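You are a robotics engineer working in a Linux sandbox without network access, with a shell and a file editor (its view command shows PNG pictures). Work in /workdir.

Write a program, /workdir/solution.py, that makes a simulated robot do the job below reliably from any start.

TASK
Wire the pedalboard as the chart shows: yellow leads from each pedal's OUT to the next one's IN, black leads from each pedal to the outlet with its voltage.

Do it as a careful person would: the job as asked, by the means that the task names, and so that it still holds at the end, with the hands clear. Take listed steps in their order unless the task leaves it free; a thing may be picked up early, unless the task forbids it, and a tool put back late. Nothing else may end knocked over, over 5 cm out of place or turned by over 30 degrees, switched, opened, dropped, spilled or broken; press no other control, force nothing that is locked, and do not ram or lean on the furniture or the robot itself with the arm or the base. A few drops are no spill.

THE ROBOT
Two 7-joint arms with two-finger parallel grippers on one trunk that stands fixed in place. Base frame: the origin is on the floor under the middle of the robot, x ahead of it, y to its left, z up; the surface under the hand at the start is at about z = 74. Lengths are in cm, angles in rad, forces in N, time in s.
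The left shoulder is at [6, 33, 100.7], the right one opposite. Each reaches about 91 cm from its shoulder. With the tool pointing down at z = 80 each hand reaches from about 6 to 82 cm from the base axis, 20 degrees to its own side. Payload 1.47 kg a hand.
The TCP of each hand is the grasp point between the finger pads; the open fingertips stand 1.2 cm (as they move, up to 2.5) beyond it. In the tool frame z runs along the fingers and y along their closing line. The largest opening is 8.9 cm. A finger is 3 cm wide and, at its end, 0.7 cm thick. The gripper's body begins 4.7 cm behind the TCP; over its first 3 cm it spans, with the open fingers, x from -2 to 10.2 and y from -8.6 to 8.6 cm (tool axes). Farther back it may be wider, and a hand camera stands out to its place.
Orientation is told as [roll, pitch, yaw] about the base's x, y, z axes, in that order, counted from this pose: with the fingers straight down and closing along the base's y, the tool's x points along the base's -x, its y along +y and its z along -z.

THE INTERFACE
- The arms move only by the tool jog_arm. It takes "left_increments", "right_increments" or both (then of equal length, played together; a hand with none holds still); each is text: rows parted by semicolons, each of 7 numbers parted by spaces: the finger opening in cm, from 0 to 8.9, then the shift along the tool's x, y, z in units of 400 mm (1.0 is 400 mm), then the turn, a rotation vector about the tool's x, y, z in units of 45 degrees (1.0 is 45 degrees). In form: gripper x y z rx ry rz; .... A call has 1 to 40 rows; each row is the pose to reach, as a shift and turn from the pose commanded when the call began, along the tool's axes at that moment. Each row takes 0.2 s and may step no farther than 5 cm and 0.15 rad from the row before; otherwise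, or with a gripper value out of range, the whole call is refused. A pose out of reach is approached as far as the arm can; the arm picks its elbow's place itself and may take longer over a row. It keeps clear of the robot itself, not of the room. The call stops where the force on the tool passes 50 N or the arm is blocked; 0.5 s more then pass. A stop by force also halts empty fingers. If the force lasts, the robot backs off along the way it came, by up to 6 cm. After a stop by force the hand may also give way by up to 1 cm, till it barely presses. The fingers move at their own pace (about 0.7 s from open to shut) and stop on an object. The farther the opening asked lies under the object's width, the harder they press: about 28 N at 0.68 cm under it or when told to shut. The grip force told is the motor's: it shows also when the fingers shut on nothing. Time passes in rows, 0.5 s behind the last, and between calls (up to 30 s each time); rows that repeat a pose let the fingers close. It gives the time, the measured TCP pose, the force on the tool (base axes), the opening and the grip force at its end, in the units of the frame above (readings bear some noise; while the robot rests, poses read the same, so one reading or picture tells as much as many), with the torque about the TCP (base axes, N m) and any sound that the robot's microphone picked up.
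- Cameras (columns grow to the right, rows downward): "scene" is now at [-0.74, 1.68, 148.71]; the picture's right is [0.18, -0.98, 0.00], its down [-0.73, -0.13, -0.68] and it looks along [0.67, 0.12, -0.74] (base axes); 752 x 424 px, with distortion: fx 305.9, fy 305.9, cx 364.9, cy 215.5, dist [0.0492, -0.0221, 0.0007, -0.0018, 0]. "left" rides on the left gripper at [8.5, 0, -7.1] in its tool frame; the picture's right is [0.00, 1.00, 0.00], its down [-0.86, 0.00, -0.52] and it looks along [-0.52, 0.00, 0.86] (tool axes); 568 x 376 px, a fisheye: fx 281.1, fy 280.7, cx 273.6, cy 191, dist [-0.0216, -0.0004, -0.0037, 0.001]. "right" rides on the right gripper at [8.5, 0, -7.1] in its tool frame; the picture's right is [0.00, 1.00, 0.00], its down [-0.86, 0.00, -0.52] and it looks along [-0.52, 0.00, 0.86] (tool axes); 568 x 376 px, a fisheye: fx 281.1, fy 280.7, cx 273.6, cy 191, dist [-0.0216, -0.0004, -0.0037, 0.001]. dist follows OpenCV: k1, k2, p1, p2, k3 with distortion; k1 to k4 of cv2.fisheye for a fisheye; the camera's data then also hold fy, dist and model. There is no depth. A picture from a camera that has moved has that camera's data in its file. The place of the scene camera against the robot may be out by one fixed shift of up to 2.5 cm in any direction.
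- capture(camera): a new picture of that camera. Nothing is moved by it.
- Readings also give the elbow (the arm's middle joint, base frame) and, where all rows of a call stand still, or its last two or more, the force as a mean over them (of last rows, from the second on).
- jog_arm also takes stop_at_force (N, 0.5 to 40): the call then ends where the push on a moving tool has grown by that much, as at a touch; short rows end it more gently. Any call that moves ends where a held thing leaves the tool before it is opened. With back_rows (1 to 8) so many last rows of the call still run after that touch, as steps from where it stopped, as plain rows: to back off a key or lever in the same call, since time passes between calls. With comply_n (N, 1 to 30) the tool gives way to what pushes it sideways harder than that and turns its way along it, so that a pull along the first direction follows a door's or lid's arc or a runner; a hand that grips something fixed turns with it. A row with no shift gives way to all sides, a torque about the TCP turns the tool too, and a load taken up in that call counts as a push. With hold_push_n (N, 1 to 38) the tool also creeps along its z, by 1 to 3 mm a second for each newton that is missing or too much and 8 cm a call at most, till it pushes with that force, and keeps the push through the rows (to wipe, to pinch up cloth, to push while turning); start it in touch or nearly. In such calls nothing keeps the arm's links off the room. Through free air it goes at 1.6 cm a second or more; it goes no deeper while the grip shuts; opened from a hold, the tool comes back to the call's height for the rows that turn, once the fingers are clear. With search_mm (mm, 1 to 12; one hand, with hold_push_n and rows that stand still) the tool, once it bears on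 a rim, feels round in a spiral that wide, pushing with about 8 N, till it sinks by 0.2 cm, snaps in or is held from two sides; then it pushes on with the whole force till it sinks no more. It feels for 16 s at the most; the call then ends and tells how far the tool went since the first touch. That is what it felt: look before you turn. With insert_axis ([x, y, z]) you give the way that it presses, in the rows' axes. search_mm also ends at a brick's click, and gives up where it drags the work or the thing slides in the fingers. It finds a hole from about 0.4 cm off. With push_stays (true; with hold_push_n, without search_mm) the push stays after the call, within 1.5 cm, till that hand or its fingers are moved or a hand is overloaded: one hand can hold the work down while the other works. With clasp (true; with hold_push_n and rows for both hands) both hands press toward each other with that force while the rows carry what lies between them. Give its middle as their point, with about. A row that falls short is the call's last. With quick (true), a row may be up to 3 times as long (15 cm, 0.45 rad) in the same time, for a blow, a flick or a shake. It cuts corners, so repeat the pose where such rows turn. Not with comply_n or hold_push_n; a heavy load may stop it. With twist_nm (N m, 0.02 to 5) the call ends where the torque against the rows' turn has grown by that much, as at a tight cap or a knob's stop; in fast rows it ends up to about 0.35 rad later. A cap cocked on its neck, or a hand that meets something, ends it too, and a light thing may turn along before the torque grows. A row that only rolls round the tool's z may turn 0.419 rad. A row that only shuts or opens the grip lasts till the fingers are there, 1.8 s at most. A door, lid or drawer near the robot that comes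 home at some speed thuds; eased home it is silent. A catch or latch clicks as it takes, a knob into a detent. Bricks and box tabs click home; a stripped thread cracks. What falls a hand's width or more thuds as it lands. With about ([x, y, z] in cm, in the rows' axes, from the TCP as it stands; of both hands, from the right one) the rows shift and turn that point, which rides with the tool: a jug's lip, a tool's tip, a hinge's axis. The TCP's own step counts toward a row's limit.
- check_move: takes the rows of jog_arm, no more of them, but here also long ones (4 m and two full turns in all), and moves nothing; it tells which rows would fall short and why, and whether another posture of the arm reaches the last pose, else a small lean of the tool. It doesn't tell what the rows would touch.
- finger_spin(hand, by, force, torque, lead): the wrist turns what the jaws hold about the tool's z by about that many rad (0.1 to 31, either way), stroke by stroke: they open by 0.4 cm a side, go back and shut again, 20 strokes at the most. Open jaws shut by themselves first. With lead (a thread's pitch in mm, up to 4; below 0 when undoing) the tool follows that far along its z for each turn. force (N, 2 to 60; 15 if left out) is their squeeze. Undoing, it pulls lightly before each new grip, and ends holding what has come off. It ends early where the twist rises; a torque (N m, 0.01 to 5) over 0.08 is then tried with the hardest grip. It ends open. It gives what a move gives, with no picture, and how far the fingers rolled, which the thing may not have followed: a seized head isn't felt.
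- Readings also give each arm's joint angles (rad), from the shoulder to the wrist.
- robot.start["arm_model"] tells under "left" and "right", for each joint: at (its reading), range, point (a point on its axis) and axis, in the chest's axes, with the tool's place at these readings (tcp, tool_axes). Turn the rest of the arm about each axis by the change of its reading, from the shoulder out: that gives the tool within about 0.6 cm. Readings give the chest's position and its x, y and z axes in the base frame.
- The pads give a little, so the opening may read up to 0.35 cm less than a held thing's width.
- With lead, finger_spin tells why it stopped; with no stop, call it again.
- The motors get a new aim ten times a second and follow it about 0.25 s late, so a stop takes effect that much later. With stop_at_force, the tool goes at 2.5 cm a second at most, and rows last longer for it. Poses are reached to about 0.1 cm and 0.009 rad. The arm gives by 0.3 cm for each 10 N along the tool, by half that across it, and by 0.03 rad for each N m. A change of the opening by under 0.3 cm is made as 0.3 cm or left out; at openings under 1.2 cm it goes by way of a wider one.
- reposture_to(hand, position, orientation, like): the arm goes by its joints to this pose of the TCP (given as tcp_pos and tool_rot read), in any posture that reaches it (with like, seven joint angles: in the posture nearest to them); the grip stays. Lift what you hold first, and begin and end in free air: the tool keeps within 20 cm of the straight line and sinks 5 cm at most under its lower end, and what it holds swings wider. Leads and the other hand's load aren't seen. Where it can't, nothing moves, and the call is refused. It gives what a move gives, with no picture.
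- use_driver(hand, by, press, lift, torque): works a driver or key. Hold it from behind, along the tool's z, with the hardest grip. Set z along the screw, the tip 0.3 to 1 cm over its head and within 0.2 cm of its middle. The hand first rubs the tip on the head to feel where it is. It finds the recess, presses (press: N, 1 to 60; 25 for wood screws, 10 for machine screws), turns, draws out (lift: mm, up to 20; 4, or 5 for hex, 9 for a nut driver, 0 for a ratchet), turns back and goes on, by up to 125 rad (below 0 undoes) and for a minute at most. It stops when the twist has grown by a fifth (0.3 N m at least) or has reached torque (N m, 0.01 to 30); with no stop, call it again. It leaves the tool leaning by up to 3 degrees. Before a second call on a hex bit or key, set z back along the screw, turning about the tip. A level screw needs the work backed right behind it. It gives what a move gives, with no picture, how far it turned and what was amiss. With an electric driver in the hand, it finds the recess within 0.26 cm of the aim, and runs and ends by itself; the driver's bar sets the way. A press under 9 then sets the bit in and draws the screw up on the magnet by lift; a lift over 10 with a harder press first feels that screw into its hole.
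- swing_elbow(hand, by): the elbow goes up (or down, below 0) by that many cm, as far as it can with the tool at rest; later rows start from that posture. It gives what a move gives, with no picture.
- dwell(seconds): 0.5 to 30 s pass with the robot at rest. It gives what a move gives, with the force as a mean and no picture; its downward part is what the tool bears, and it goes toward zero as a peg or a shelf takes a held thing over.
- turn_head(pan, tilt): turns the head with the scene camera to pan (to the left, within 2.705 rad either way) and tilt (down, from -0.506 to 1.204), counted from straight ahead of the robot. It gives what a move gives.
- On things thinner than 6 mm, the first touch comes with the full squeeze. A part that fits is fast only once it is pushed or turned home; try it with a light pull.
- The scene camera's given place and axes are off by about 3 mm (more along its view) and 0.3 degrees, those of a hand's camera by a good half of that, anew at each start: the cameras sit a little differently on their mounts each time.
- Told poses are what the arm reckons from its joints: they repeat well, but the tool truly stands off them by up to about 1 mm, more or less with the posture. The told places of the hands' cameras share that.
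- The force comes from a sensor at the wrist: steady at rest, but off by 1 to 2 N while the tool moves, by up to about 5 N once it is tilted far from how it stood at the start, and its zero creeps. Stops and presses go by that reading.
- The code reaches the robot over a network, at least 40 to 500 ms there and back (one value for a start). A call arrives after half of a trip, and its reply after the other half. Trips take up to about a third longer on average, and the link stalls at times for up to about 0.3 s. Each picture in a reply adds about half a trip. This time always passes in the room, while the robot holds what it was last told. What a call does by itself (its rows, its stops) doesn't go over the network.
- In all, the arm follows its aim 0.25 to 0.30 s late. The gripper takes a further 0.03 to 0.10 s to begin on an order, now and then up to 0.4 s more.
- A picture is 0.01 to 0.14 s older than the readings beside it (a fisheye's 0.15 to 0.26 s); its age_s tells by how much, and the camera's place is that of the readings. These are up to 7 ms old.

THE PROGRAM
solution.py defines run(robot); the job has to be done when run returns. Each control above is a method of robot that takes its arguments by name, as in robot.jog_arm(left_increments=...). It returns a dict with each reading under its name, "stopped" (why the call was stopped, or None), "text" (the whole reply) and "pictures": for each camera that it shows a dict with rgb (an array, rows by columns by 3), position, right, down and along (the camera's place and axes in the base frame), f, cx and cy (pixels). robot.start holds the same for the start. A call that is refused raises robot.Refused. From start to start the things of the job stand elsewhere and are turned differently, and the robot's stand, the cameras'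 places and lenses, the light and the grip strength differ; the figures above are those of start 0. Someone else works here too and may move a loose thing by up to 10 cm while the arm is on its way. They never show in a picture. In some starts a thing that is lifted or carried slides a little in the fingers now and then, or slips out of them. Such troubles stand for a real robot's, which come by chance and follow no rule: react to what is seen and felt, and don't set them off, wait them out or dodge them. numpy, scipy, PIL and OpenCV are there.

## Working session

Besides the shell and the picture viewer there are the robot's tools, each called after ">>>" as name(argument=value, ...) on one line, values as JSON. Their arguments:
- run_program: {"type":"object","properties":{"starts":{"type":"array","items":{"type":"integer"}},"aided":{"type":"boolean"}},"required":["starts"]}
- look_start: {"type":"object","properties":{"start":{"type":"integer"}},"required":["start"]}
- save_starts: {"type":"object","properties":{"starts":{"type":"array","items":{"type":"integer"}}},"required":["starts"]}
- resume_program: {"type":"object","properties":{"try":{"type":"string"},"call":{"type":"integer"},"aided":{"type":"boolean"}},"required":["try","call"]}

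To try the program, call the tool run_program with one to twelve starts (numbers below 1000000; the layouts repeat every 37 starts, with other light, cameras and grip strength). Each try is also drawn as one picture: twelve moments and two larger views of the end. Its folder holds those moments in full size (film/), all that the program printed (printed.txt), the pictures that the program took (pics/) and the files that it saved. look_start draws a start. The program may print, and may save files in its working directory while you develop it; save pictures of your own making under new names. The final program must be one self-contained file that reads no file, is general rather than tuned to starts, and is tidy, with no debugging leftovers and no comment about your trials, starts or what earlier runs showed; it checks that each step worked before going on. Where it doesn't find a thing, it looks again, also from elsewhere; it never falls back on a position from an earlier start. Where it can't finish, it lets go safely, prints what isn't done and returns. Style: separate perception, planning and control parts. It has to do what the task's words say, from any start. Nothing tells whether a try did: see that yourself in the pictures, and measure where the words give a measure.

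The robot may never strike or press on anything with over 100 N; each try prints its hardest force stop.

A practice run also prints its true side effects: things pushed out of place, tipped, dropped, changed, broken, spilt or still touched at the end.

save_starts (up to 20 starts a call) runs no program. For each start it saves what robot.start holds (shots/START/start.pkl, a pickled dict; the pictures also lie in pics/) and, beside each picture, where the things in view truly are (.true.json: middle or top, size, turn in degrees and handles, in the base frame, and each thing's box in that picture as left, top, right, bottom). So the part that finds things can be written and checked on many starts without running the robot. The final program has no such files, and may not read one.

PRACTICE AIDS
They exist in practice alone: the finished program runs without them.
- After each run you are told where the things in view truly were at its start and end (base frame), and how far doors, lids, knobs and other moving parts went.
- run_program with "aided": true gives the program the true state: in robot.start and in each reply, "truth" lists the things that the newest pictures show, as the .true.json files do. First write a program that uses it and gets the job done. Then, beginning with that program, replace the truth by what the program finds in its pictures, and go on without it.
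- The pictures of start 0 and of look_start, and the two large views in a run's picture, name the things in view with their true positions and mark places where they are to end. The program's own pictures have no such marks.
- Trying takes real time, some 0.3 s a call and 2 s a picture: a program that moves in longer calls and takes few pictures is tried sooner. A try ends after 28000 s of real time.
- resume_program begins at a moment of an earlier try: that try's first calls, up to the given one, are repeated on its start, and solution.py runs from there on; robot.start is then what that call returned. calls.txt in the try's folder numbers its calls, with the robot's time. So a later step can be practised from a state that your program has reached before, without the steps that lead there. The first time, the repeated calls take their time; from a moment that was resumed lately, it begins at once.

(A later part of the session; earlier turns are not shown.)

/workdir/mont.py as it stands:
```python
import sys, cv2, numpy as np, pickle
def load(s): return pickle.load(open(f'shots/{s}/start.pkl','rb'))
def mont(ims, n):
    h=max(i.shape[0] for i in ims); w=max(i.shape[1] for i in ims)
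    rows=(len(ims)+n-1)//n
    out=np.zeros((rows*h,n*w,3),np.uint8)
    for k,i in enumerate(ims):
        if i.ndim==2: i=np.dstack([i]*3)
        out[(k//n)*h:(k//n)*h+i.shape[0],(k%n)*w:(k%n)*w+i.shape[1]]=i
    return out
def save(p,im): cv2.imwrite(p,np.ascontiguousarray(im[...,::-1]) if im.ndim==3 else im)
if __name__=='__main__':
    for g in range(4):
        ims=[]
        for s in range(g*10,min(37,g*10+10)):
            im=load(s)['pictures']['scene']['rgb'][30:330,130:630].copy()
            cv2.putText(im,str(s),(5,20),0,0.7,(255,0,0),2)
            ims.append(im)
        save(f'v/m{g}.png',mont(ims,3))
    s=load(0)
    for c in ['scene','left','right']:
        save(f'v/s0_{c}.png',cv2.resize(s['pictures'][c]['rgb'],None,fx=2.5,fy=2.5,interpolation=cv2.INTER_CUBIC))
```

```bash
cd /workdir; cat src/30_plan.py src/40_control.py
```

```text
# -------------------------------------------------------------------- planning

CARRY_RISE, HOVER_RISE, TRAVEL_RISE = 8.5, 9.5, 19.0
LEAST_MARGIN, CROWDED, HANDS_APART = 1.5, 0.03, 16.4


def reach_margin(shoulder, pose):
    """How far the wrist is inside the shell that the arm reaches."""
    fingers = pose.axes[:, 2]
    way = shoulder - (pose.at - 24.7 * fingers)
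    span = np.hypot(np.linalg.norm(np.cross(way, fingers)) - 7.6, way @ fingers)
    return min(64.9 - span, span - 12.0)


def reach_cost(shoulder, *poses):
    margin = min(reach_margin(shoulder, pose) for pose in poses)
    return np.inf if margin < LEAST_MARGIN else 0.3 * ramp(margin, 5.0, LEAST_MARGIN)


def within_reach(shoulder, pose):
    """The nearest pose at this height that the arm reaches with ease."""
    outward = ahead(bearing(pose.at - shoulder))
    for shift in sorted(np.arange(-40, 20.0), key=abs):
        if reach_margin(shoulder, pose.moved(shift * outward)) > 2.5:
            return pose.moved(shift * outward)
    return pose


def unwound(shoulder, at, heading):
    """This heading, with the whole turns that keep the wrist within its range."""
    azimuth = bearing(at - shoulder)
    return azimuth + wrap(heading - azimuth)


def hits_board(pose, opening, board, taken):
    """Whether the gripper at this pose would touch the board, a pedal or a seated plug."""
    half = opening / 2
    outline = [(1.6, half + 0.7, 2.5), (1.6, half + 1.2, 1.8), (1.6, half + 1.3, 0.0), (1.6, half + 1.9, -1.4),
               (1.5, 4.6, -2.6), (1.5, 5.8, -3.8)]
    parts = [box_corners((-x, 0, x), np.linspace(-y, y, 7), (z,)) for x, y, z in outline]
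    parts.append(box_corners(np.linspace(-3.0, 10.2, 8), np.linspace(-7, 7, 9), (-4.7,)))
    points = pose.at + np.concatenate(parts) @ pose.axes.T
    (u, v), rise, spare = board.local(points), points[:, 2] - TABLE_Z, 0.5
    over = board.distance(points) < spare + 0.3
    hit = (over & (rise < PEDAL_RISE + spare)) | (over & (u > 2.0) & (rise < KNOB_RISE + spare))
    for socket in taken:
        hit |= (u > -BARREL - BOOT - spare) & (u < 0) & (abs(v - SOCKETS[socket]) < 1.1) & (rise < SOCKET_RISE + 1.1)
    return hit.any()


def plan_steadying(board, socket, shoulder):
    """Poses, best first, at which the hand of this shoulder bears on a bare top while the other works at the socket."""
    poses = []
    for u, v in BARE_TOPS:
        apart, touch = np.sign(shoulder[1]) * (v - SOCKETS[socket]), board.point(u, v, PEDAL_RISE)
        for tilt in np.arange(0.1, 0.9, 0.1) if apart > HANDS_APART else ():
            pose = Pose(touch, bearing(touch - shoulder), tilt)
            pose = pose.moved(-pose.axes @ [-1.2, 0.0, FINGER_REACH])
            if reach_margin(shoulder, pose.moved(5.0 * UP)) > 3.0:
                poses.append((0.1 * apart + 0.6 * max(18.0 - apart, 0) + 2 * tilt, pose))
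                break
    return [pose for _, pose in sorted(poses, key=lambda pair: pair[0])]


@dataclass
class Grasp:
    """One way to take a plug; direct if the same hand can also seat it."""
    hand: str
    plug: Plug
    socket: str
    pose: Pose
    opening: float
    crowding: float
    direct: bool
    cost: float


def hold_for(kind, tilt, back, aside):
    """The hold with the fingertips just off the table and the pads' middle so far back from the shoulder."""
    lift = 0.06 + 1.2 * np.sin(tilt)
    held = Held(kind, np.array([0.0, aside, FINGER_REACH - (kind.radius - lift) / np.cos(tilt)]), tilt)
    held.shoulder = held.shoulder + back * held.way
    return held


def plan_grasp(table, plug, socket, arm, taken):
    """This arm's best way to take the plug for that socket, or None."""
    board, kind, grasps = table.board, plug.kind, []
    heading = unwound(arm.shoulder, plug.middle, plug.heading)
    steadied = 0.0 if plan_steadying(board, socket, arm.shoulder * [1, -1, 1]) else np.inf
    for tilt, back, (slack, shift) in itertools.product((0.1, 0.25), (2.05, 2.4),
                                                        ((1.2, 0.0), (0.8, 0.0), (1.0, 0.2), (1.0, -0.2))):
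        held, opening = hold_for(kind, tilt, back, arm.camera_bias), 2 * kind.radius + slack
        aside = shift * ahead(heading + np.pi / 2)
        pose = held.pose_for(plug.shoulder + aside, heading)
        cost = reach_cost(arm.shoulder, pose)
        if np.isinf(cost) or hits_board(pose, opening, board, taken):
            continue
        onward = steadied + reach_cost(arm.shoulder, held.pose_for(board.socket(socket), board.heading))
        crowding = table.crowding(plug.along(-back), heading, kind.radius + 0.4, opening / 2 + 0.85, shift)
        cost += min(onward, 2.5) + 12 * crowding + 2 * tilt + 0.3 * back - 0.2 * slack + 0.2 * abs(shift) - 0.575
        grasps.append(Grasp(arm.hand, plug, socket, pose, opening, crowding, np.isfinite(onward), cost))
    return min(grasps, key=lambda grasp: grasp.cost, default=None)


def find_twin(table, plug, plugs):
    """The other plug of a loose lead: the one its cord runs to, else the one that lies beside it."""
    others = [other for other in plugs if other is not plug]
    _, reached = table.follow(plug.kind, plug.tail, plug.heading + np.pi, others)
    costs = [min(cost, 9 + 2 * abs(np.linalg.norm(other.middle - plug.middle) - 4.0)
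                 + 2 * abs((other.middle - plug.middle) @ ahead(plug.heading))
                 + 4 * abs(wrap(other.heading - plug.heading)))
             for other, (cost, _) in zip(others, reached)]
    return others[np.argmin(costs)] if min(costs, default=np.inf) < 16 else None


def may_be_hooked(table, plug, twin):
    """Whether the lead's loop may lie round one of the board's front feet."""
    strands = []
    for end in filter(None, (plug, twin)):
        path, _ = table.follow(end.kind, end.tail, end.heading + np.pi)
        path = np.r_[[end.middle], path[:int(end.kind.cord)]]
        if table.board.distance(path).min() > 2.5:
            return False
        unseen = max(end.kind.cord / 2 - 0.5 * (len(path) - 2), 0)
        strands.append(np.r_[path, [path[-1] + unseen * ahead(bearing(path[-1] - path[max(-6, -len(path))]))]])
    outline = np.concatenate([strands[0], strands[-1][::-1]])[:, :2].astype(np.float32)
    feet = table.board.point(FOOT[0], np.array([-FOOT[1], FOOT[1]]))
    return any(cv2.pointPolygonTest(outline, tuple(foot[:2]), True) > (-0.5 if twin else -5.0) for foot in feet)


def open_ground(table, points):
    """How well a plug could be taken at each of these places: 0 at best, else below."""
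    from_leads, from_edge = (table.read(layer, points) for layer in table.room)
    from_board = table.board.distance(points)
    return (np.minimum(from_leads - 3.5, 0) + np.minimum(from_board - 10, 0) * 0.6
            + np.minimum(from_edge - 6, 0) * ramp(from_board, 5, 7))


def spots_before(board):
    return board.point(*box_corners(np.arange(-26, -7.0), np.arange(-42, 43.0), (0,))[:, :2].T)


def plan_set_down(table, near, shoulders, tether=None):
    """A bare spot near this one within reach of all these shoulders, and within a tether (point, length)."""
    spots = spots_before(table.board)
    score = open_ground(table, spots) + 0.5 * open_ground(table, spots + 2.5 * ahead(table.board.heading))
    score -= 0.05 * np.linalg.norm((spots - near)[:, :2], axis=1)
    for shoulder in shoulders:
        distance = np.linalg.norm((spots - shoulder)[:, :2], axis=1)
        score -= np.maximum(distance - 65, 0) + np.maximum(30 - distance, 0)
    if tether:
        score -= 2 * np.maximum(np.linalg.norm(spots - tether[0], axis=1) - tether[1], 0)
    return spots[score.argmax()]


@dataclass
class Tug:
    """Where to pinch a cord and where to take it, so that its plug trails onto bare table."""
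    hand: str
    pinch: Pose
    goal: Pose
    cost: float


def plan_tug(table, kind, path, unseen, anchored, arm, taken):
    """This arm's best tug on a cord that runs along path and so much farther to its plug, or None."""
    board, spots, tugs = table.board, spots_before(table.board), []
    distance = np.linalg.norm((spots - arm.shoulder)[:, :2], axis=1)
    spots = spots[(distance > 30) & (distance < 68)]
    from_edge = table.room[1]
    for k in range(len(path) - 3, 16 if anchored else 2, -2):
        leash = 0.5 * (len(path) - 1 - k) + unseen + BOOT + BARREL / 2
        point = table.view.flatten(path[k], TABLE_Z + kind.cord_radius)
        heading = bearing(path[k + 2] - path[k - 2])
        crowding = table.crowding(point, heading, kind.cord_radius + 0.45, 1.7, 0.0)
        at = np.r_[point[:2], TABLE_Z + FINGER_REACH]
        pinches = [Pose(at, unwound(arm.shoulder, at, heading + turn)) for turn in (0, np.pi)]
        pinches = [(pose, turn) for pose, turn in zip(pinches, (0, np.pi))
                   if np.isfinite(reach_cost(arm.shoulder, pose)) and not hits_board(pose, 2.0, board, taken)]
        if not pinches or leash < 4.2 or table.read(from_edge, point[None])[0] < 0.8 or not len(spots):
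            continue
        end = path[-1] + (unseen + BOOT + BARREL / 2) * ahead(bearing(path[-1] - path[-4]))
        source = path[-1] if unseen else end
        apart = np.linalg.norm((source - spots)[:, :2], axis=1)
        drawn = apart - (leash - (unseen + BOOT + BARREL / 2 if unseen else 0))
        score = open_ground(table, spots + leash * ahead(bearing(source - spots))) + 0.3 * open_ground(table, spots)
        score -= np.maximum(4 - drawn, 0) + 0.03 * apart
        if anchored:
            score -= 3 * np.maximum(np.linalg.norm(spots - path[0], axis=1) - (0.5 * k - 3), 0)
        spot, (pinch, turn) = spots[score.argmax()], pinches[0]
        facing = pinch.heading + wrap(bearing(source - spot) + turn - pinch.heading)
        azimuth = bearing(spot - arm.shoulder)
        goal = Pose(spot + FINGER_REACH * UP, np.clip(facing, azimuth - 3.0, azimuth + 3.0))
        if not hits_board(goal, 2.0, board, taken):
            tugs.append(Tug(arm.hand, pinch, goal, 30 * crowding + 0.1 * leash - score.max()))
    return min(tugs, key=lambda tug: tug.cost, default=None)
# --------------------------------------------------------------------- control


class Arm:
    """One arm with its gripper and its camera."""
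    MOST_ROWS, MOST_TURN = 40, 0.14

    def __init__(self, robot, hand):
        self.robot, self.hand = robot, hand
        self.side = 1 if hand == 'left' else -1
        self.shoulder = np.array(robot.start['chest position']) + [6.0, 33.0 * self.side, 0.0]
        self.reading, self.opening = robot.start, WIDE
        self.turn = -np.pi * self.side
        self.sightings = [0.0]
        self.aim, self.heard, self.rest = None, '', (0.0, 0.0)

    def read(self, name):
        return np.array(self.reading[f'{self.hand}_{name}'], float)

    @property
    def axes(self):
        return tool_axes(self.read('tool_rot'))

    @property
    def pose(self):
        """The measured pose; its heading counts whole turns of the wrist."""
        x = self.axes[:, 0]
        return Pose(self.read('tcp_pos'), self.turn + wrap(bearing(x) - self.turn), np.arcsin(x[2]))

    @property
    def gap(self):
        return float(self.read('finger_gap'))

    @property
    def camera_bias(self):
        """How far to the side of the fingers' middle this camera shows the plugs held there."""
        return float(np.median(self.sightings))

    def tare(self):
        self.rest = self.read('force'), self.read('torque')

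    def look(self):
        picture = self.robot.capture(camera=self.hand)['pictures'][self.hand]
        keep(self, picture)  #DEV
        return View(picture, self.read('tcp_pos'), self.axes, self.gap)

    def play(self, targets, **options):
        """Play one row for each target (place, axes); True unless the call was stopped."""
        at, axes = self.aim or (self.read('tcp_pos'), self.axes)
        rows = []
        for place, turned in targets:
            shift = axes.T @ (place - at) / 40
            turn = Rotation.from_matrix(axes.T @ turned).as_rotvec() / (np.pi / 4)
            rows.append(' '.join(f'{value:.6f}' for value in (self.opening, *shift, *turn)))
        self.reading = self.robot.jog_arm(**{f'{self.hand}_increments': '; '.join(rows)}, **options)
        self.aim = None
        self.heard += ' '.join(line for line in self.reading['text'].splitlines() if 'heard' in line)
        return not self.reading['stopped']

    def jog(self, poses, **options):
        """Play one row for each pose; True unless the call was stopped."""
        whole = self.play([(pose.at, pose.axes) for pose in poses], **options)
        at, heading = self.read('tcp_pos'), bearing(self.axes[:, 0])
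        self.turn = min(poses, key=lambda p: np.linalg.norm(p.at - at) + 10 * abs(wrap(p.heading - heading))).heading
        told(self, 'jog', len(rows := poses), poses[-1], options)  #DEV
        return whole

    def nudge(self, shift, turn=(0.0, 0.0, 0.0), pivot=(0.0, 0.0, 0.0)):
        """Shift the aim, which a loaded arm falls short of, and turn it about a pivot beside the TCP."""
        at, axes = self.aim or (self.read('tcp_pos'), self.axes)
        aim = at + shift - np.cross(turn, pivot), Rotation.from_rotvec(turn).as_matrix() @ axes
        if self.play([aim, aim]):
            self.aim = aim
        told(self, 'nudge', 2, Pose(aim[0], 0.0), {})  #DEV

    def relax(self):
        """Stop pushing, and stay in place."""
        if self.aim:
            self.jog([self.pose.moved(share * (self.aim[0] - self.pose.at)) for share in (0.5, 0.0, 0.0)])

    def move(self, *waypoints, opening=None, step=4.0, **options):
        """Go through the waypoints in straight lines; True if the last one was reached."""
        self.opening = self.opening if opening is None else opening
        poses, last = [], self.pose
        for goal in waypoints:
            turn = np.hypot(goal.heading - last.heading, goal.tilt - last.tilt)
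            count = int(np.ceil(max(np.linalg.norm(goal.at - last.at) / step, turn / self.MOST_TURN, 1)))
            poses += [last.toward(goal, k / count) for k in range(1, count + 1)]
            last = goal
        for first in range(0, len(poses), self.MOST_ROWS):
            if not self.jog(poses[first:first + self.MOST_ROWS], **options):
                return False
        return self.is_at(last)

    def is_at(self, pose, within=0.5):
        now = self.pose
        return np.linalg.norm(now.at - pose.at) < within and abs(now.heading - pose.heading) < 0.05

    def grip(self, opening):
        self.move(self.pose, opening=opening)

    def travel(self, pose):
        """Take the empty hand to a pose well above the table, with the elbow up and the wrist unwound."""
        azimuth = bearing(pose.at - self.shoulder)
        roll = np.clip(pose.heading - azimuth, -3.0, 3.0)
        like = [-self.side * azimuth, 0.3, 0.0, 2.0, 0.0, 0.7, self.side * roll]
        try:
            self.reading = self.robot.reposture_to(hand=self.hand, position=pose.at.tolist(), like=like,
                                                   orientation=[0.0, pose.tilt, float(wrap(pose.heading + np.pi))])
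        except self.robot.Refused as why:
            log('REFUSED', why)  #DEV
            return self.move(pose)
        self.turn = pose.heading
        told(self, 'travel', 0, pose, {})  #DEV
        return self.is_at(pose)

    def settle(self, pose):
        """Take out what the last move left over."""
        for _ in range(2):
            if np.linalg.norm(self.pose.at - pose.at) > 0.1:
                self.jog([pose])

    def lower(self, pose, force=8.0):
        """Come down to the pose, feeling over the last stretch; gives how far above it the hand ended."""
        if self.pose.at[2] > pose.at[2] + 2.5:
            self.move(pose.moved(2.0 * UP), step=2.5)
        self.move(pose, step=0.5, stop_at_force=force)
        return self.pose.at[2] - pose.at[2]

    def rise(self, rise):
        """Go straight up to this height, as far as the arm reaches."""
        pose = self.pose
        if pose.at[2] < TABLE_Z + rise - 0.5:
            clear = pose.risen(min(rise, max(pose.at[2] - TABLE_Z, 12.0)))
            self.move(clear, within_reach(self.shoulder, pose.risen(rise)))

    def touch_down(self, pose):
        """Set the shut fingers down at this pose; True if something bears them there."""
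        self.move(pose.moved(3.0 * UP), opening=0.0)
        self.tare()
        return abs(self.lower(pose.moved(-0.7 * UP), 4.0) - 0.7) < 0.6

    def press_down(self, force, backward):
        """Press on what the fingers rest on, drawing a little backward, until relaxed."""
        drift = 0.2 * (backward - ahead(self.pose.heading))
        depth, sink, slip = 0.0, 1.4, 0.0
        for _ in range(4):
            self.nudge(sink * (drift - UP) + slip)
            borne = self.read('force') - self.rest[0]
            log('  BEAR', borne, sink)  #DEV
            if borne[2] > 0.85 * force:
                return
            depth += sink
            sink = min(depth * (force / max(borne[2], 1.0) - 1), 1.4)
            slip = (borne - borne[2] * (UP - 0.35 * backward)) / 40

    def push_home(self, home, way, pivot):
        """Push the entered plug on in small steps, giving way to side loads, until it snaps in or goes no farther."""
        for _ in range(16):
            force, torque = self.read('force') - self.rest[0], self.read('torque') - self.rest[1]
            push, short = -force @ way, (home - self.pose.at) @ way
            couple = torque - np.cross(pivot / 100, force)
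            log('  PUSH', short, force, couple, self.gap, 'other', np.array(self.reading[('left' if self.side < 0 else 'right') + '_force']))  #DEV
            if 'snap' in self.heard or short < -0.6 or push > 32.0:
                break
            self.nudge(0.45 * way + (force + push * way) / 60, 0.04 * (couple - (couple @ way) * way), pivot)
        self.relax()
```

```bash
cd /workdir; cat src/50_job.py; cat build.py dev/hooks.py
```

```text
# --------------------------------------------------------------------- the job


class Job:
    """Wires the chart lead by lead, with one hand at a time."""
    TRIES = 10

    def __init__(self, robot):
        self.arms = {hand: Arm(robot, hand) for hand in HANDS}
        self.parked = set()
        self.board = None
        self.taken, self.fast = set(), set()
        self.table = None
        self.bystanders = {link: [] for link in CHART}
        self.misses = []

    # ---- moving about

    def go(self, arm, pose):
        """Bring this empty hand to a pose above the table, with the other one out of the way."""
        self.park(self.other(arm))
        self.parked.discard(arm.hand)
        arm.rise(TRAVEL_RISE)
        above = within_reach(arm.shoulder, pose.risen(max(pose.at[2] - TABLE_Z, TRAVEL_RISE)))
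        return arm.travel(above)

    def park(self, arm):
        if arm.hand not in self.parked:
            arm.rise(TRAVEL_RISE)
            arm.travel(Pose(arm.shoulder + [30.0, 19.0 * arm.side, 3.0], 0.5 * arm.side, 0.2))
            self.parked.add(arm.hand)

    def look_from(self, arm, pose):
        self.go(arm, pose)
        pose = within_reach(arm.shoulder, pose)
        if arm.opening < WIDE or not arm.is_at(pose):
            arm.move(pose, pose, opening=WIDE)
        return arm.look()

    def other(self, arm):
        return self.arms[HANDS[1 - HANDS.index(arm.hand)]]

    def nearest_arm(self, point):
        return min(self.arms.values(), key=lambda arm: np.linalg.norm(point - arm.shoulder))

    # ---- looking

    def find_board(self):
        views = []
        for x, y in ((52, 30), (52, -15), (62, 8), (42, 8), (60, 45), (60, -35)):
            spot = np.array([x, y, TABLE_Z + 26.0])
            views.append(self.look_from(self.nearest_arm(spot), Pose(spot, 0.0, 0.55)))
            rough = spot_board(views) if len(views) > 1 else None
            if rough and any([self.track_board(view, rough) for view in views]):
                return True
        return False

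    def track_board(self, view, guess=None):
        """Take the board's pose from this view, if it shows it."""
        board = fit_board(view, guess or self.board)
        log('BOARD', board and np.array([board.x, board.y, 100 * board.heading]))  #DEV
        self.board = board or self.board
        return bool(board)

    def survey(self, u, v):
        spot = self.board.point(u, v, 25.5)
        arm = self.nearest_arm(spot)
        self.table = TableMap(self.look_from(arm, Pose(spot, self.board.heading, 0.33)), self.board)
        return self.table

    def loose_plugs(self, table, kind):
        seated = [table.view.flatten(table.board.point(-BARREL / 2, SOCKETS[socket], SOCKET_RISE), table.Z)
                  for socket in self.taken]
        return [plug for plug in table.plugs(kind) if all(np.linalg.norm(plug.middle - at) > 1.5 for at in seated)]

    def best_grasp(self, table, plug, socket):
        grasps = [plan_grasp(table, plug, socket, arm, self.taken) for arm in self.arms.values()]
        grasps = [grasp for grasp in grasps if grasp]
        for grasp in grasps:
            grasp.cost += 0.004 * np.linalg.norm(plug.middle - self.arms[grasp.hand].shoulder) + self.missed(plug)
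        return min(grasps, key=lambda grasp: grasp.cost, default=None)

    def missed(self, plug):
        return sum(plug.is_like(miss) for miss in self.misses)

    # ---- one lead

    def wire(self, link):
        for attempt in range(self.TRIES):
            empty = [socket for socket in link.sockets if socket not in self.taken]
            log('LINK', link.sockets, 'attempt', attempt, 'empty', empty)  #DEV
            if len(empty) == 2:
                self.first_end(link)
            elif empty:
                self.second_end(link, next(iter(set(link.sockets) - set(empty))), empty[0], attempt)
            else:
                return

    def first_end(self, link):
        """Take a loose lead of the right kind and put one of its plugs in."""
        side, patch = np.sign(link.place), link.kind is PATCH
        spots = [(-21, link.place), (-21, link.place + 16), (-21, link.place - 16)] if patch else [(-16, 29 * side)]
        for u, v in spots + [(-22, 26 * side), (-8, 34 * side), (-20, 0), (-16, -29 * side)]:
            table = self.survey(u, v)
            plugs = self.loose_plugs(table, link.kind)
            choices = [self.rate_first(table, link, plug, plugs) for plug in plugs if plug.range < 48]
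            choices = sorted(filter(None, choices), key=lambda choice: choice[0])
            if choices:
                break
        else:
            return
        cost, plug, twin, grasp = choices[0]
        log('FIRST', len(plugs), np.array(table.board.local(plug.middle)), plug.heading, 'twin', twin and np.array(table.board.local(twin.middle)), 'cost', cost, grasp and (grasp.hand, grasp.socket, grasp.crowding, grasp.direct))  #DEV
        self.bystanders[link] = [other for other in plugs if other not in (plug, twin)]
        if not grasp or self.missed(plug) > 1:
            path, _ = table.follow(link.kind, plug.tail, plug.heading + np.pi)
            if self.tug(table, link.kind, path[:40][::-1], 0.0, False) or not grasp:
                return
        self.place(grasp, None, not patch and may_be_hooked(table, plug, twin))

    def rate_first(self, table, link, plug, plugs):
        """The cost of beginning the link with this plug, with the plug, its twin and the grasp."""
        twin = find_twin(table, plug, plugs)
        unfinished = any(len(self.taken & set(other.sockets)) == 1 for other in CHART if other.kind is link.kind)
        if unfinished and not twin:
            return None
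        right_hand = bool(twin) and (twin.middle - plug.middle) @ ahead(plug.heading + np.pi / 2) > 0
        socket = link.sockets[1] if link.kind is PATCH and right_hand else link.sockets[0]
        grasp = self.best_grasp(table, plug, socket)
        v = table.board.local(plug.middle)[1]
        if link.kind is PATCH:
            cost = -0.06 * v + 0.25 * (not right_hand)
        else:
            cost = 0.05 * abs(v) + 2.0 * (v * link.place < 0)
        return cost + 0.5 * (not twin) + (grasp.cost if grasp else 6.0), plug, twin, grasp

    def second_end(self, link, anchor, socket, attempt):
        """Follow the cord from the seated plug to the other one, and put that in."""
        kind, v = link.kind, SOCKETS[anchor]
        side, lost = np.sign(v), None
        for u, shift in ((-20, 3 if kind is PATCH else 8), (-12, 16), (-23, -10), (-26, 8)):
            table = self.survey(u, v + side * shift)
            plugs = self.loose_plugs(table, kind)
            tail = table.board.point(-BARREL - BOOT, v, SOCKET_RISE)
            heading = table.board.heading + np.pi
            shown, reached = table.follow(kind, tail, heading, plugs)
            costs = [cost + 5 * any(plug.is_like(other) for other in self.bystanders[link])
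                     for plug, (cost, _) in zip(plugs, reached)]
            log('SECOND', [(np.array(table.board.local(p.middle)).round(1).tolist(), round(float(p.heading), 1), round(float(c), 1)) for p, c in zip(plugs, costs)], 'shown', len(shown) / 2)  #DEV
            if not lost or len(shown) > len(lost[1]):
                lost = table, shown
            if min(costs, default=np.inf) < 20:
                break
        else:
            table, shown = lost
            self.tug(table, kind, shown, max(kind.cord - 0.5 * len(shown), 1.0), True)
            return
        plug, path = plugs[np.argmin(costs)], reached[np.argmin(costs)][1]
        grasp = self.best_grasp(table, plug, socket)
        log('  grasp', grasp and (grasp.hand, grasp.crowding, grasp.direct, grasp.cost))  #DEV
        if not grasp or self.missed(plug) > (grasp.crowding < CROWDED):
            if self.tug(table, kind, path, 0.0, True) or not grasp:
                return
        self.place(grasp, tail, False)

    # ---- one plug

    def place(self, grasp, tether, hooked):
        """Pick the plug up and seat it; tether is where its cord's other end is fast, if it is."""
        arm, socket = self.arms[grasp.hand], grasp.socket
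        held = self.pick(arm, grasp)
        if not held:
            self.misses.append(grasp.plug)
            arm.rise(TRAVEL_RISE)
            return
        if grasp.direct and self.carry(arm, held, socket, tether, hooked):
            view = arm.look()
            held = self.check_hold(arm, held, view)
            if not held:
                self.let_go(arm, grasp.plug.kind)
                return
            if self.track_board(view) and self.insert(arm, held, socket):
                return
        self.set_down(arm, held, socket, tether)

    def pick(self, arm, grasp):
        """Look again from just above the plug, then take it; gives the hold, or None."""
        self.go(arm, grasp.pose)
        if not arm.move(grasp.pose.risen(HOVER_RISE), opening=2.8):
            return None
        table = TableMap(arm.look(), self.board)
        plugs = [plug for plug in table.plugs(grasp.plug.kind) if plug.is_like(grasp.plug, 1.6)]
        close = plugs and plan_grasp(table, plugs[0], grasp.socket, arm, self.taken)
        log('HOVER', plugs and (plugs[0].shoulder - grasp.plug.shoulder, round(plugs[0].heading - grasp.plug.heading, 2), round(plugs[0].score, 2)), close and (close.crowding, close.opening, close.pose.tilt))  #DEV
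        if not close or (close.crowding > CROWDED and not self.missed(grasp.plug)):
            return None
        plug, pose = close.plug, close.pose
        pose.heading = grasp.pose.heading + wrap(pose.heading - grasp.pose.heading)
        arm.move(pose.moved(5.0 * UP), pose.moved(2.0 * UP), opening=close.opening, step=2.5)
        if arm.lower(pose) > 0.3:
            return None
        arm.grip(0.0)
        shoulder = (plug.shoulder - arm.pose.at) @ arm.axes
        held = Held(plug.kind, np.array([shoulder[0], arm.camera_bias, shoulder[2]]), arm.pose.tilt)
        held = self.check_hold(arm, held, arm.look())
        if not held or not 1.85 < held.shoulder[0] < 2.9:
            self.let_go(arm, plug.kind)
            return None
        return held

    @staticmethod
    def check_hold(arm, held, view):
        """The hold as this view of the hand's camera shows it, or None if the plug is not in the fingers."""
        seen = abs(arm.gap - 2 * held.kind.radius) < 0.25 and measure_held(view, held)
        log('HOLD', arm.gap, held.shoulder, np.array(seen))  #DEV
        if not seen:
            return None
        arm.sightings.append(held.shoulder[1] + seen[1])
        shoulder = held.shoulder + seen[0] * held.way
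        shoulder[1] = arm.camera_bias
        return Held(held.kind, shoulder, held.tilt)

    def carry(self, arm, held, socket, tether, hooked):
        """Take the held plug to just before and above its socket, ready to stop if the cord snags."""
        board, start = self.board, arm.pose
        (u, v), goal = board.local(start.at), SOCKETS[socket]
        before = held.pose_for(board.point(-held.kind.pin - 2.6, goal, CARRY_RISE), board.heading)
        path = [start.risen(before.at[2] - TABLE_Z)]
        if hooked:
            path.append(within_reach(arm.shoulder, Pose(board.point(-21, v, 33), start.heading, start.tilt)))
        elif u > -7:
            path.append(path[0].moved(-(u + 8) * ahead(board.heading)))
        if tether is None:
            path.append(held.pose_for(board.point(-11, goal, CARRY_RISE), board.heading))
        log('CARRY hooked', hooked)  #DEV
        return arm.move(*path, before, step=0.5, stop_at_force=5.0 if tether is not None else 8.0)

    def insert(self, arm, held, socket):
        """Seat the held plug while the other hand holds the board down; False if it is still in the fingers."""
        helper = self.other(arm)
        entered = self.steady(helper, socket) and self.enter(arm, held, socket)
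        if entered:
            self.taken.add(socket)
            self.seat(arm, helper, held, socket)
            self.let_go(arm, held.kind)
        self.park(helper)
        return entered

    def steady(self, helper, socket):
        self.parked.discard(helper.hand)
        for pose in plan_steadying(self.board, socket, helper.shoulder)[:2]:
            log('STEADY', np.array(self.board.local(pose.at)), pose.heading, pose.tilt)  #DEV
            helper.rise(TRAVEL_RISE)
            helper.travel(within_reach(helper.shoulder, pose.risen(TRAVEL_RISE)))
            if helper.touch_down(pose):
                return True
        return False

    def enter(self, arm, held, socket):
        """Feel the pin into the socket's mouth; else come away and give False."""
        board, pin = self.board, held.kind.pin
        inward, home = ahead(board.heading), held.pose_for(board.socket(socket), board.heading)
        near, arm.heard = home.moved(-(pin + 0.6) * inward), ''

        def entered():
            log('  ENTER', (home.at - arm.pose.at) @ inward, arm.pose.at - home.at)  #DEV
            return (home.at - arm.pose.at) @ inward < pin - 0.3

        arm.move(near.risen(arm.pose.at[2] - TABLE_Z), step=2.0)
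        for search in (4, 8):
            arm.move(near, step=0.5, stop_at_force=8.0)
            if not arm.is_at(near):
                break
            arm.settle(near)
            arm.tare()
            arm.move(home.moved(-0.4 * pin * inward), step=0.2, stop_at_force=7.0)
            if not entered():
                arm.jog([arm.pose] * 3, hold_push_n=9, search_mm=search, insert_axis=held.way.tolist(),
                        about=(held.shoulder + pin * held.way).tolist())
            if entered():
                return True
            arm.move(arm.pose.moved(-1.0 * inward), step=0.5)
        arm.move(arm.pose.moved(-1.0 * inward), arm.pose.moved(-1.0 * inward + 4.0 * UP), step=1.5)
        return False

    def seat(self, arm, helper, held, socket):
        """Push the entered plug until it snaps in, with a fresh look and a fresh grip after each push in vain."""
        for force in (32.0, 40.0, 40.0):
            inward, home = ahead(self.board.heading), held.pose_for(self.board.socket(socket), self.board.heading)
            if 'snap' not in arm.heard:
                helper.press_down(force, -inward)
                arm.push_home(home.at, inward, home.axes @ (held.shoulder + 0.6 * held.kind.pin * held.way))
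                helper.relax()
            log('INSERT', socket, arm.heard, 'off', arm.pose.at - home.at, 'tilt', arm.pose.tilt - held.tilt, 'yaw', arm.pose.heading - home.heading)  #DEV
            if 'snap' in arm.heard:
                self.fast.add(socket)
                return
            arm.grip(2 * held.kind.radius + 0.7)
            self.track_board(arm.look())
            held = hold_for(held.kind, held.tilt, 2.05, arm.camera_bias)
            arm.move(held.pose_for(self.board.point(-1.0, SOCKETS[socket], SOCKET_RISE), self.board.heading))
            arm.grip(0.0)
            if arm.gap < held.kind.radius:
                self.taken.discard(socket)
                return

    @staticmethod
    def let_go(arm, kind):
        arm.grip(2 * kind.radius + 0.7)
        arm.rise(TRAVEL_RISE)

    def set_down(self, arm, held, socket, tether):
        """Lay the held plug on bare table, where a hand that reaches its socket can take it anew."""
        board = self.board
        shoulders = [arm.shoulder, self.nearest_arm(board.socket(socket)).shoulder]
        spot = plan_set_down(self.table, arm.pose.at, shoulders, tether is not None and (tether, held.kind.cord - 7))
        log('SETDOWN', np.array(board.local(spot)))  #DEV
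        pose = held.pose_for(spot + 1.3 * ahead(board.heading) + held.kind.radius * UP, board.heading)
        height = CARRY_RISE + FINGER_REACH
        arm.move(arm.pose.risen(height), pose.risen(height), step=0.5, stop_at_force=8.0)
        arm.lower(arm.pose.risen(pose.at[2] - TABLE_Z + 0.1), 5.0)
        self.let_go(arm, held.kind)

    def tug(self, table, kind, path, unseen, anchored):
        """Draw a plug that can't be taken where it lies onto bare table, by its cord."""
        tugs = [plan_tug(table, kind, path, unseen, anchored, arm, self.taken) for arm in self.arms.values()]
        tug = min(filter(None, tugs), key=lambda tug: tug.cost, default=None)
        log('TUG', tug and (tug.hand, np.array(table.board.local(tug.pinch.at)), np.array(table.board.local(tug.goal.at)), tug.cost))  #DEV
        if not tug:
            return False
        arm = self.arms[tug.hand]
        self.go(arm, tug.pinch)
        arm.move(tug.pinch.risen(HOVER_RISE), opening=2.0)
        if arm.lower(tug.pinch.moved(-0.15 * UP), 3.0) < 1.0:
            arm.grip(0.0)
            arm.move(arm.pose.risen(6.5), tug.goal.risen(6.5), tug.goal.moved(0.6 * UP), step=0.5, stop_at_force=5.0)
            arm.grip(2.0)
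        arm.rise(TRAVEL_RISE)
        return True

    # ---- the whole board

    def inspect(self):
        """Look down on the row of plugs, and strike off those that are not there."""
        for place in (17.0, 0.0, -17.0):
            spot = self.board.point(-6.5, place, 16.0)
            arm = self.nearest_arm(spot)
            view = self.look_from(arm, Pose(spot, self.board.heading, 0.55))
            for link in CHART:
                for socket in link.sockets:
                    if abs(SOCKETS[socket] - place) < 8.5 and not shows_seated(view, self.board, socket, link.kind):
                        log('NOT SEATED', socket)  #DEV
                        self.taken.discard(socket)

    def left_over(self):
        return [link for link in CHART if not self.taken >= set(link.sockets)]

    def run(self):
        if self.find_board():
            for _ in range(2):
                for link in self.left_over():
                    self.wire(link)
                self.inspect()
                if not self.left_over():
                    break
        else:
            print('The pedalboard was not found.')
        for arm in self.arms.values():
            self.park(arm)
        for link in self.left_over():
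            print(f'Not done: the {link.kind.name} lead from {link.sockets[0]} to {link.sockets[1]}.')


def run(robot):
    Job(robot).run()
import sys,glob,re
dev='final' not in sys.argv
extra=[a for a in sys.argv[1:] if a.endswith('.py')]
parts=[]
for f in sorted(glob.glob('/workdir/src/*.py')):
    parts.append(open(f).read().strip('\n'))
    if dev and f.endswith('00_head.py'): parts.append(open('/workdir/dev/hooks.py').read())
parts+=[open(f).read() for f in extra]
s='\n\n\n'.join(parts)+'\n'
if not dev:
    s=''.join(l for l in s.splitlines(True) if '#DEV' not in l).replace('except self.robot.Refused as why:','except self.robot.Refused:')
compile(s,'solution.py','exec')
open('/workdir/solution.py','w').write(s)
import pickle, time, os
np.set_printoptions(precision=2, suppress=True, linewidth=220)
_N = [0]; _T0 = time.time(); _CALLS=[0]; _CAP=4500
def log(*a):
    a = [f'{x:.2f}' if isinstance(x, (float, np.floating)) else x for x in a]
    print(*a, file=open('log.txt', 'a'))
def keep(arm, picture):
    _CALLS[0]+=1
    p = dict(picture); p['cam'] = arm.hand
    p['state'] = {k: v for k, v in arm.reading.items() if k not in ('pictures', 'arm_model')}
    pickle.dump(p, open(f'shot{_N[0]:03d}.pkl', 'wb')); log(f'  [shot {_N[0]} call {_CALLS[0]}]'); _N[0] += 1
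def told(arm, what, n, goal, options):
    _CALLS[0]+=1
    if time.time()-_T0>_CAP: raise SystemError('dev cap')
    r = arm.reading; p = arm.pose
    extra = [l[:110] for l in r['text'].splitlines() if 'heard' in l or 'went since' in l]
    log(f'  {_CALLS[0]} {arm.hand[0]} {what}{n} t{r["t"]:.0f} r{time.time()-_T0:.0f}', p.at, 'err', p.at - goal.at, f'h{p.heading:.2f}/{goal.heading:.2f} tilt{p.tilt:.3f}',
        'F', arm.read('force').round(1), 'gap', arm.gap, 'q', arm.read('joint angles').round(1), ','.join(options), (r['stopped'] or '')[:90], *extra)
```

```bash
cd /workdir; ls dev; ls; ls runs 2>/dev/null | tail -30; cat dev/e12.py; cat dev/util.py; cat dev/hl.py; cat dev/ln.sh
```

```text
base.py
cam.py
e1.py
e10.py
e11.py
e12.py
e2.py
e3.py
e4.py
e5.py
e6.py
e7.py
e8.py
e9.py
fit.py
hl.py
hl.sh
hl_util.py
hooks.py
ln.sh
rough.py
t_boards.py
t_e.py
t_e2.py
t_e3.py
t_fit.py
t_fit2.py
t_held.py
t_m.py
t_p.py
t_plan.py
t_plug.py
t_s.py
t_sock.py
t_u.py
util.py
vshots.py
build.py
dev
mont.py
pics
runs
shots
solution.py
src
start0
stats.py
v
008_start15
008_start16
008_start17
008_start18
009_start1
010_start1
011_start12
011_start13
011_start16
011_start17
011_start21
011_start24
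011_start26
011_start33
012_start0
012_start1
012_start13
012_start26
013_start26
014_start26
015_start26
016_start26
017_start26
018_start26
019_start0
019_start1
019_start13
019_start26
020_start13
021_start13
def run(robot):
    J=Job(robot); L,R=J.arms['left'],J.arms['right']; R.opening=L.opening=0.0; R.turn=L.turn=0.0
    back=-ahead(-0.025); p0=R.pose
    for k in (0.2,0.3):
        way=R.axes.T@(k*(back-ahead(R.pose.heading))-UP); way/=np.linalg.norm(way)
        R.jog([R.pose]*12,hold_push_n=34,push_stays=True,insert_axis=way.tolist())
        L.jog([L.pose]*3); log('other',np.array(L.reading['right_force']))
        R.jog([R.pose.moved(0.3*UP)]*2)
        R.jog([R.pose.moved(1.0*UP)]*2)
        R.move(p0.moved(1.0*UP)); R.move(p0.moved(1.0*UP))
        R.lower(p0.moved(-0.7*UP),4.0)
import sys,pickle,glob,json,time,types
sys.path.insert(0,'/workdir')
from mont import mont,save
for f in sorted(glob.glob('/workdir/src/*.py')): exec(compile(open(f).read(),f,'exec'))
np.set_printoptions(precision=2,suppress=True,linewidth=200)
def mkview(p):
    st=p['state']; h=p['cam']
    return View(p,np.array(st[h+'_tcp_pos']),tool_axes(st[h+'_tool_rot']),st[h+'_finger_gap'])
def shots(d): return pickle.load(open(f'/workdir/runs/{d}/shots.pkl','rb'))
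def truth(s):
    th={}
    for c in ['scene','left','right']:
        for t in json.load(open(f'/workdir/shots/{s%37}/pics/000_{c}.true.json'))['things']: th[(t['name'],tuple(t['centre']))]=t
    return list(th.values())
def show(m,layers=False):
    im=m.rgb.copy(); im[~m.seen]*=0.4
    if layers: im=np.dstack([np.maximum(m.yellow,m.metal),np.maximum(np.maximum(m.yellow,m.metal),0.15*m.top),np.maximum(m.black,m.metal)])*255
    return np.ascontiguousarray(im.astype(np.uint8))
def pt(m,p): return tuple(int(round(v)) for v in m.cells(np.asarray(p))[::-1])
def drawplug(im,m,p,col=(255,0,0)):
    s=ahead(p.heading+np.pi/2)*(p.kind.radius+0.3)
    cv2.polylines(im,[np.array([pt(m,q) for q in (p.along(-2.6)+s,p.shoulder+s,p.along(p.kind.pin+0.5),p.shoulder-s,p.along(-2.6)-s)])],True,col,1)
def up(im): return np.ascontiguousarray(im[::-1,::-1])
def shot(d,i): return mkview(pickle.load(open(f'/workdir/runs/{d}/shot{i:03d}.pkl','rb')))
def nshots(d): return len(glob.glob(f'/workdir/runs/{d}/shot[0-9]*.pkl'))
def allshots(d): return [shot(d,i) for i in range(nshots(d))]
def tilt_of(v): return np.arcsin(v.axes[2,0])
import sys,re,ast
def clean(l): return re.sub(r'np\.float\d\d\(([^)]*)\)',r'\1',l).replace('np.True_','T').replace('np.False_','F').replace('array','')
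def nums(s): return [float(x) for x in re.findall(r'-?\d+\.?\d*(?:e-?\d+)?',s)]
out=[];cur='';shot=None;first=True;link=None
for l in open(f'/workdir/runs/{sys.argv[1]}/log.txt'):
    l=clean(l.strip()); m=re.match(r'\[shot (\d+) call (\d+)',l)
    if m:
        shot=m[1]
        if first: cur+=f' #{m[1]}c{m[2]}'; first=False
        continue
    if l.startswith('LINK'):
        if l.endswith('[]'): continue
        k=l.split(')')[0]
        out.append(cur); cur=('== '+k[6:].replace("'",'')+'\n' if k!=link else '')+' a'+l.split('attempt ')[1][:2].strip(); link=k; first=True
    elif l.startswith('FIRST'): n=nums(l); cur+=f' F{int(n[0])}({n[1]:.0f},{n[2]:.0f})'+('notwin' if 'twin None' in l else '')+(' '+l.split("('")[1][0] if "('" in l else ' nograsp')
    elif l.startswith('SECOND'):
        c=ast.literal_eval(l[7:l.index(' shown')].replace('inf','1e9')); b=sorted(c,key=lambda x:x[2])
        cur+=' S'+(f'({b[0][0][0]:.0f},{b[0][0][1]:.0f}){b[0][2]:.0f}' if b else '-')+(f'/{b[1][2]:.0f}' if len(b)>1 and b[1][2]<60 else '')
    elif l.startswith('grasp'): cur+=' nograsp' if 'None' in l else ' '+l.split("'")[1][0]+('' if ' T' in l else '!indirect')
    elif l.startswith('HOVER'): cur+=' H'+('none' if l.startswith('HOVER []') else 'nograsp' if l.endswith('None') else f'{nums(l)[5]:.2f}')
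    elif l.startswith('HOLD'):
        n=nums(l); cur+=f' g{n[0]:.2f}:'+(f'{n[1]+n[4]:.2f}' if len(n)>4 else 'NO')
    elif l.startswith('INSERT'): cur+=' SNAP' if 'snap' in l else ' nosnap'
    elif l.startswith('TUG'): cur+=' TUG'+('None' if 'None' in l else '(%.0f,%.0f>%.0f,%.0f)'%tuple(nums(l)[:4]))
    elif l.startswith('CARRY'): cur+=' hooked'*('True' in l)
    elif l.startswith('BOARD'): cur+=' NOBOARD'*('None' in l)
    elif re.match(r'\d+ [lr] ',l):
        if 'stopped' in l and 'as much' not in l and 'changed' not in l: cur+=f' STOP@{l.split()[0]}['+l.split('hand):')[-1][:30]+']'
        if 'hold_push' in l: cur+=' search'
        for w in ('pop','thud','crack'): cur+=f' {w.upper()}@{l.split()[0]}'*(w in l)
    elif not re.match('PUSH|BEAR|STEADY|ENTER',l): cur+=' '+re.sub(r'\s+',' ',l)[:60]
out.append(cur)
if len(sys.argv)>2: out=out[int(sys.argv[2]):]
print('\n'.join(out))
#!/bin/bash
awk -v a=$2 -v b=$3 '/^  [0-9]+ /{n=$1} n>=a && n<=b' runs/$1/log.txt | sed -E 's/ r[0-9]+ / /; s/ q \[[^]]*\]//; s/ +/ /g; s/\[ /[/g; s/ \]/]/g; s/stop_at_force stopped.*/SAF/; s/stop_at_force/saf/' | cut -c1-${4:-170}
```

```bash
cd /workdir; cat dev/t_m.py dev/t_s.py dev/t_e.py dev/t_u.py; cat dev/e11.py 2>/dev/null
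```

```text
from dev.util import *
import re
def board_at(d,i):
    b=None
    for l in open(f'/workdir/runs/{d}/log.txt'):
        m=re.match(r'\s*\[shot (\d+)',l)
        if m and int(m[1])>i: break
        if l.startswith('BOARD ['): x,y,h=map(float,l.strip()[7:-1].split()); b=Board(x,y,h/100)
    return b
def flat(d,i,u0=-28,u1=4,v0=0,v1=46,sc=10):
    v=shot(d,i); b=board_at(d,i)
    U,V=np.meshgrid(np.arange(u1,u0,-1/sc),np.arange(v1,v0,-1/sc),indexing='ij')
    im=np.clip(v.sample(b.point(U,V,0.55))*1.25,0,255).astype(np.uint8).copy()
    cv2.putText(im,str(i),(5,15),0,0.5,(255,0,0),1); return im
if __name__=='__main__':
    d=sys.argv[1]; v0,v1=map(float,sys.argv[2].split(',')); idx=[int(i) for i in sys.argv[3:]]
    save('v/a.png',mont([flat(d,i,v0=v0,v1=v1) for i in idx],3))
from dev.util import *
d=sys.argv[1]; idx=[int(i) for i in sys.argv[2:]] or range(nshots(d))
save('v/a.png',mont([shot(d,i).rgb.astype(np.uint8) for i in idx],2))
from dev.t_m import *
def befores(d):
    out=[];i=None
    L=open(f'/workdir/runs/{d}/log.txt').read().splitlines()
    for k,l in enumerate(L):
        m=re.match(r'\s*\[shot (\d+)',l)
        if m: i=int(m[1])
        if l.startswith('BOARD') and L[k-1].startswith('HOLD'): out.append(i)
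    return out
if __name__=='__main__':
    d=sys.argv[1]; true=Board(*map(float,sys.argv[2].split(',')))
    for i in befores(d)[int(sys.argv[3]):]+[int(a) for a in sys.argv[4:]]:
        v=shot(d,i); u,vv,rise,du,dv,out=find_edges(v,true,2.5); f=fit_board(v,true)
        s=f'{i} cam v{true.local(v.position)[1]:.1f} fit {f and np.array([f.x-true.x,f.y-true.y])}'
        for key in sorted(set(vv[dv!=0]),reverse=True):
            k=(vv==key)&(dv!=0); s+=f' | {key:.1f}:'+','.join(f'{o:.1f}' for o in (out*dv)[k])
        print(s)
from dev.util import *
from dev.hl_util import *
for d in sys.argv[1:]:
    L=[clean(l.strip()) for l in open(f'/workdir/runs/{d}/log.txt')]
    first=None;done=None;h=None
    for k,l in enumerate(L):
        if l.startswith('FIRST'): first=l; hooked=False
        m=re.search(r' h(-?[\d.]+)/',l)
        if m: lasth=float(m[1])
        if l.startswith('CARRY') and first: h=lasth; hooked='True' in l
        if l.startswith('INSERT') and first: done=first; sock=' '.join(l.split()[1:3]); first=None
        if l.startswith('SECOND') and done:
            n=nums(done); p=np.array(n[1:3]); hd=n[3]
            side='?' if 'twin None' in done else 'R' if (np.array(n[4:6])-p)@ahead(hd+np.pi/2)[:2]>0 else 'L'
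            c=sorted(ast.literal_eval(l[7:l.index(' shown')].replace('inf','1e9')),key=lambda x:x[2])[0]
            opens=(side=='R')==(h>0)
            print(d[4:],f'{sock:11s} from ({p[0]:.0f},{p[1]-SOCKETS[sock]:+.0f}) h{h:.1f} {side}','opens ' if opens else 'closes','hook' if hooked else '    ',f'-> ({c[0][0]:.0f},{c[0][1]-SOCKETS[sock]:+.0f}) h{c[1]} c{c[2]:.0f}'); done=None
def run(robot):
    J=Job(robot); L,R=J.arms['left'],J.arms['right']
    J.board=Board(54.18,13.08,-0.003)
    for a in (L,R):
        v=a.look(); b=fit_board(v,J.board); log(a.hand,b,a.read('tcp_pos'),a.read('force'),a.read('torque'))
    held=Held(PATCH,np.array([2.01,-0.11,2.19]),0.1)
```

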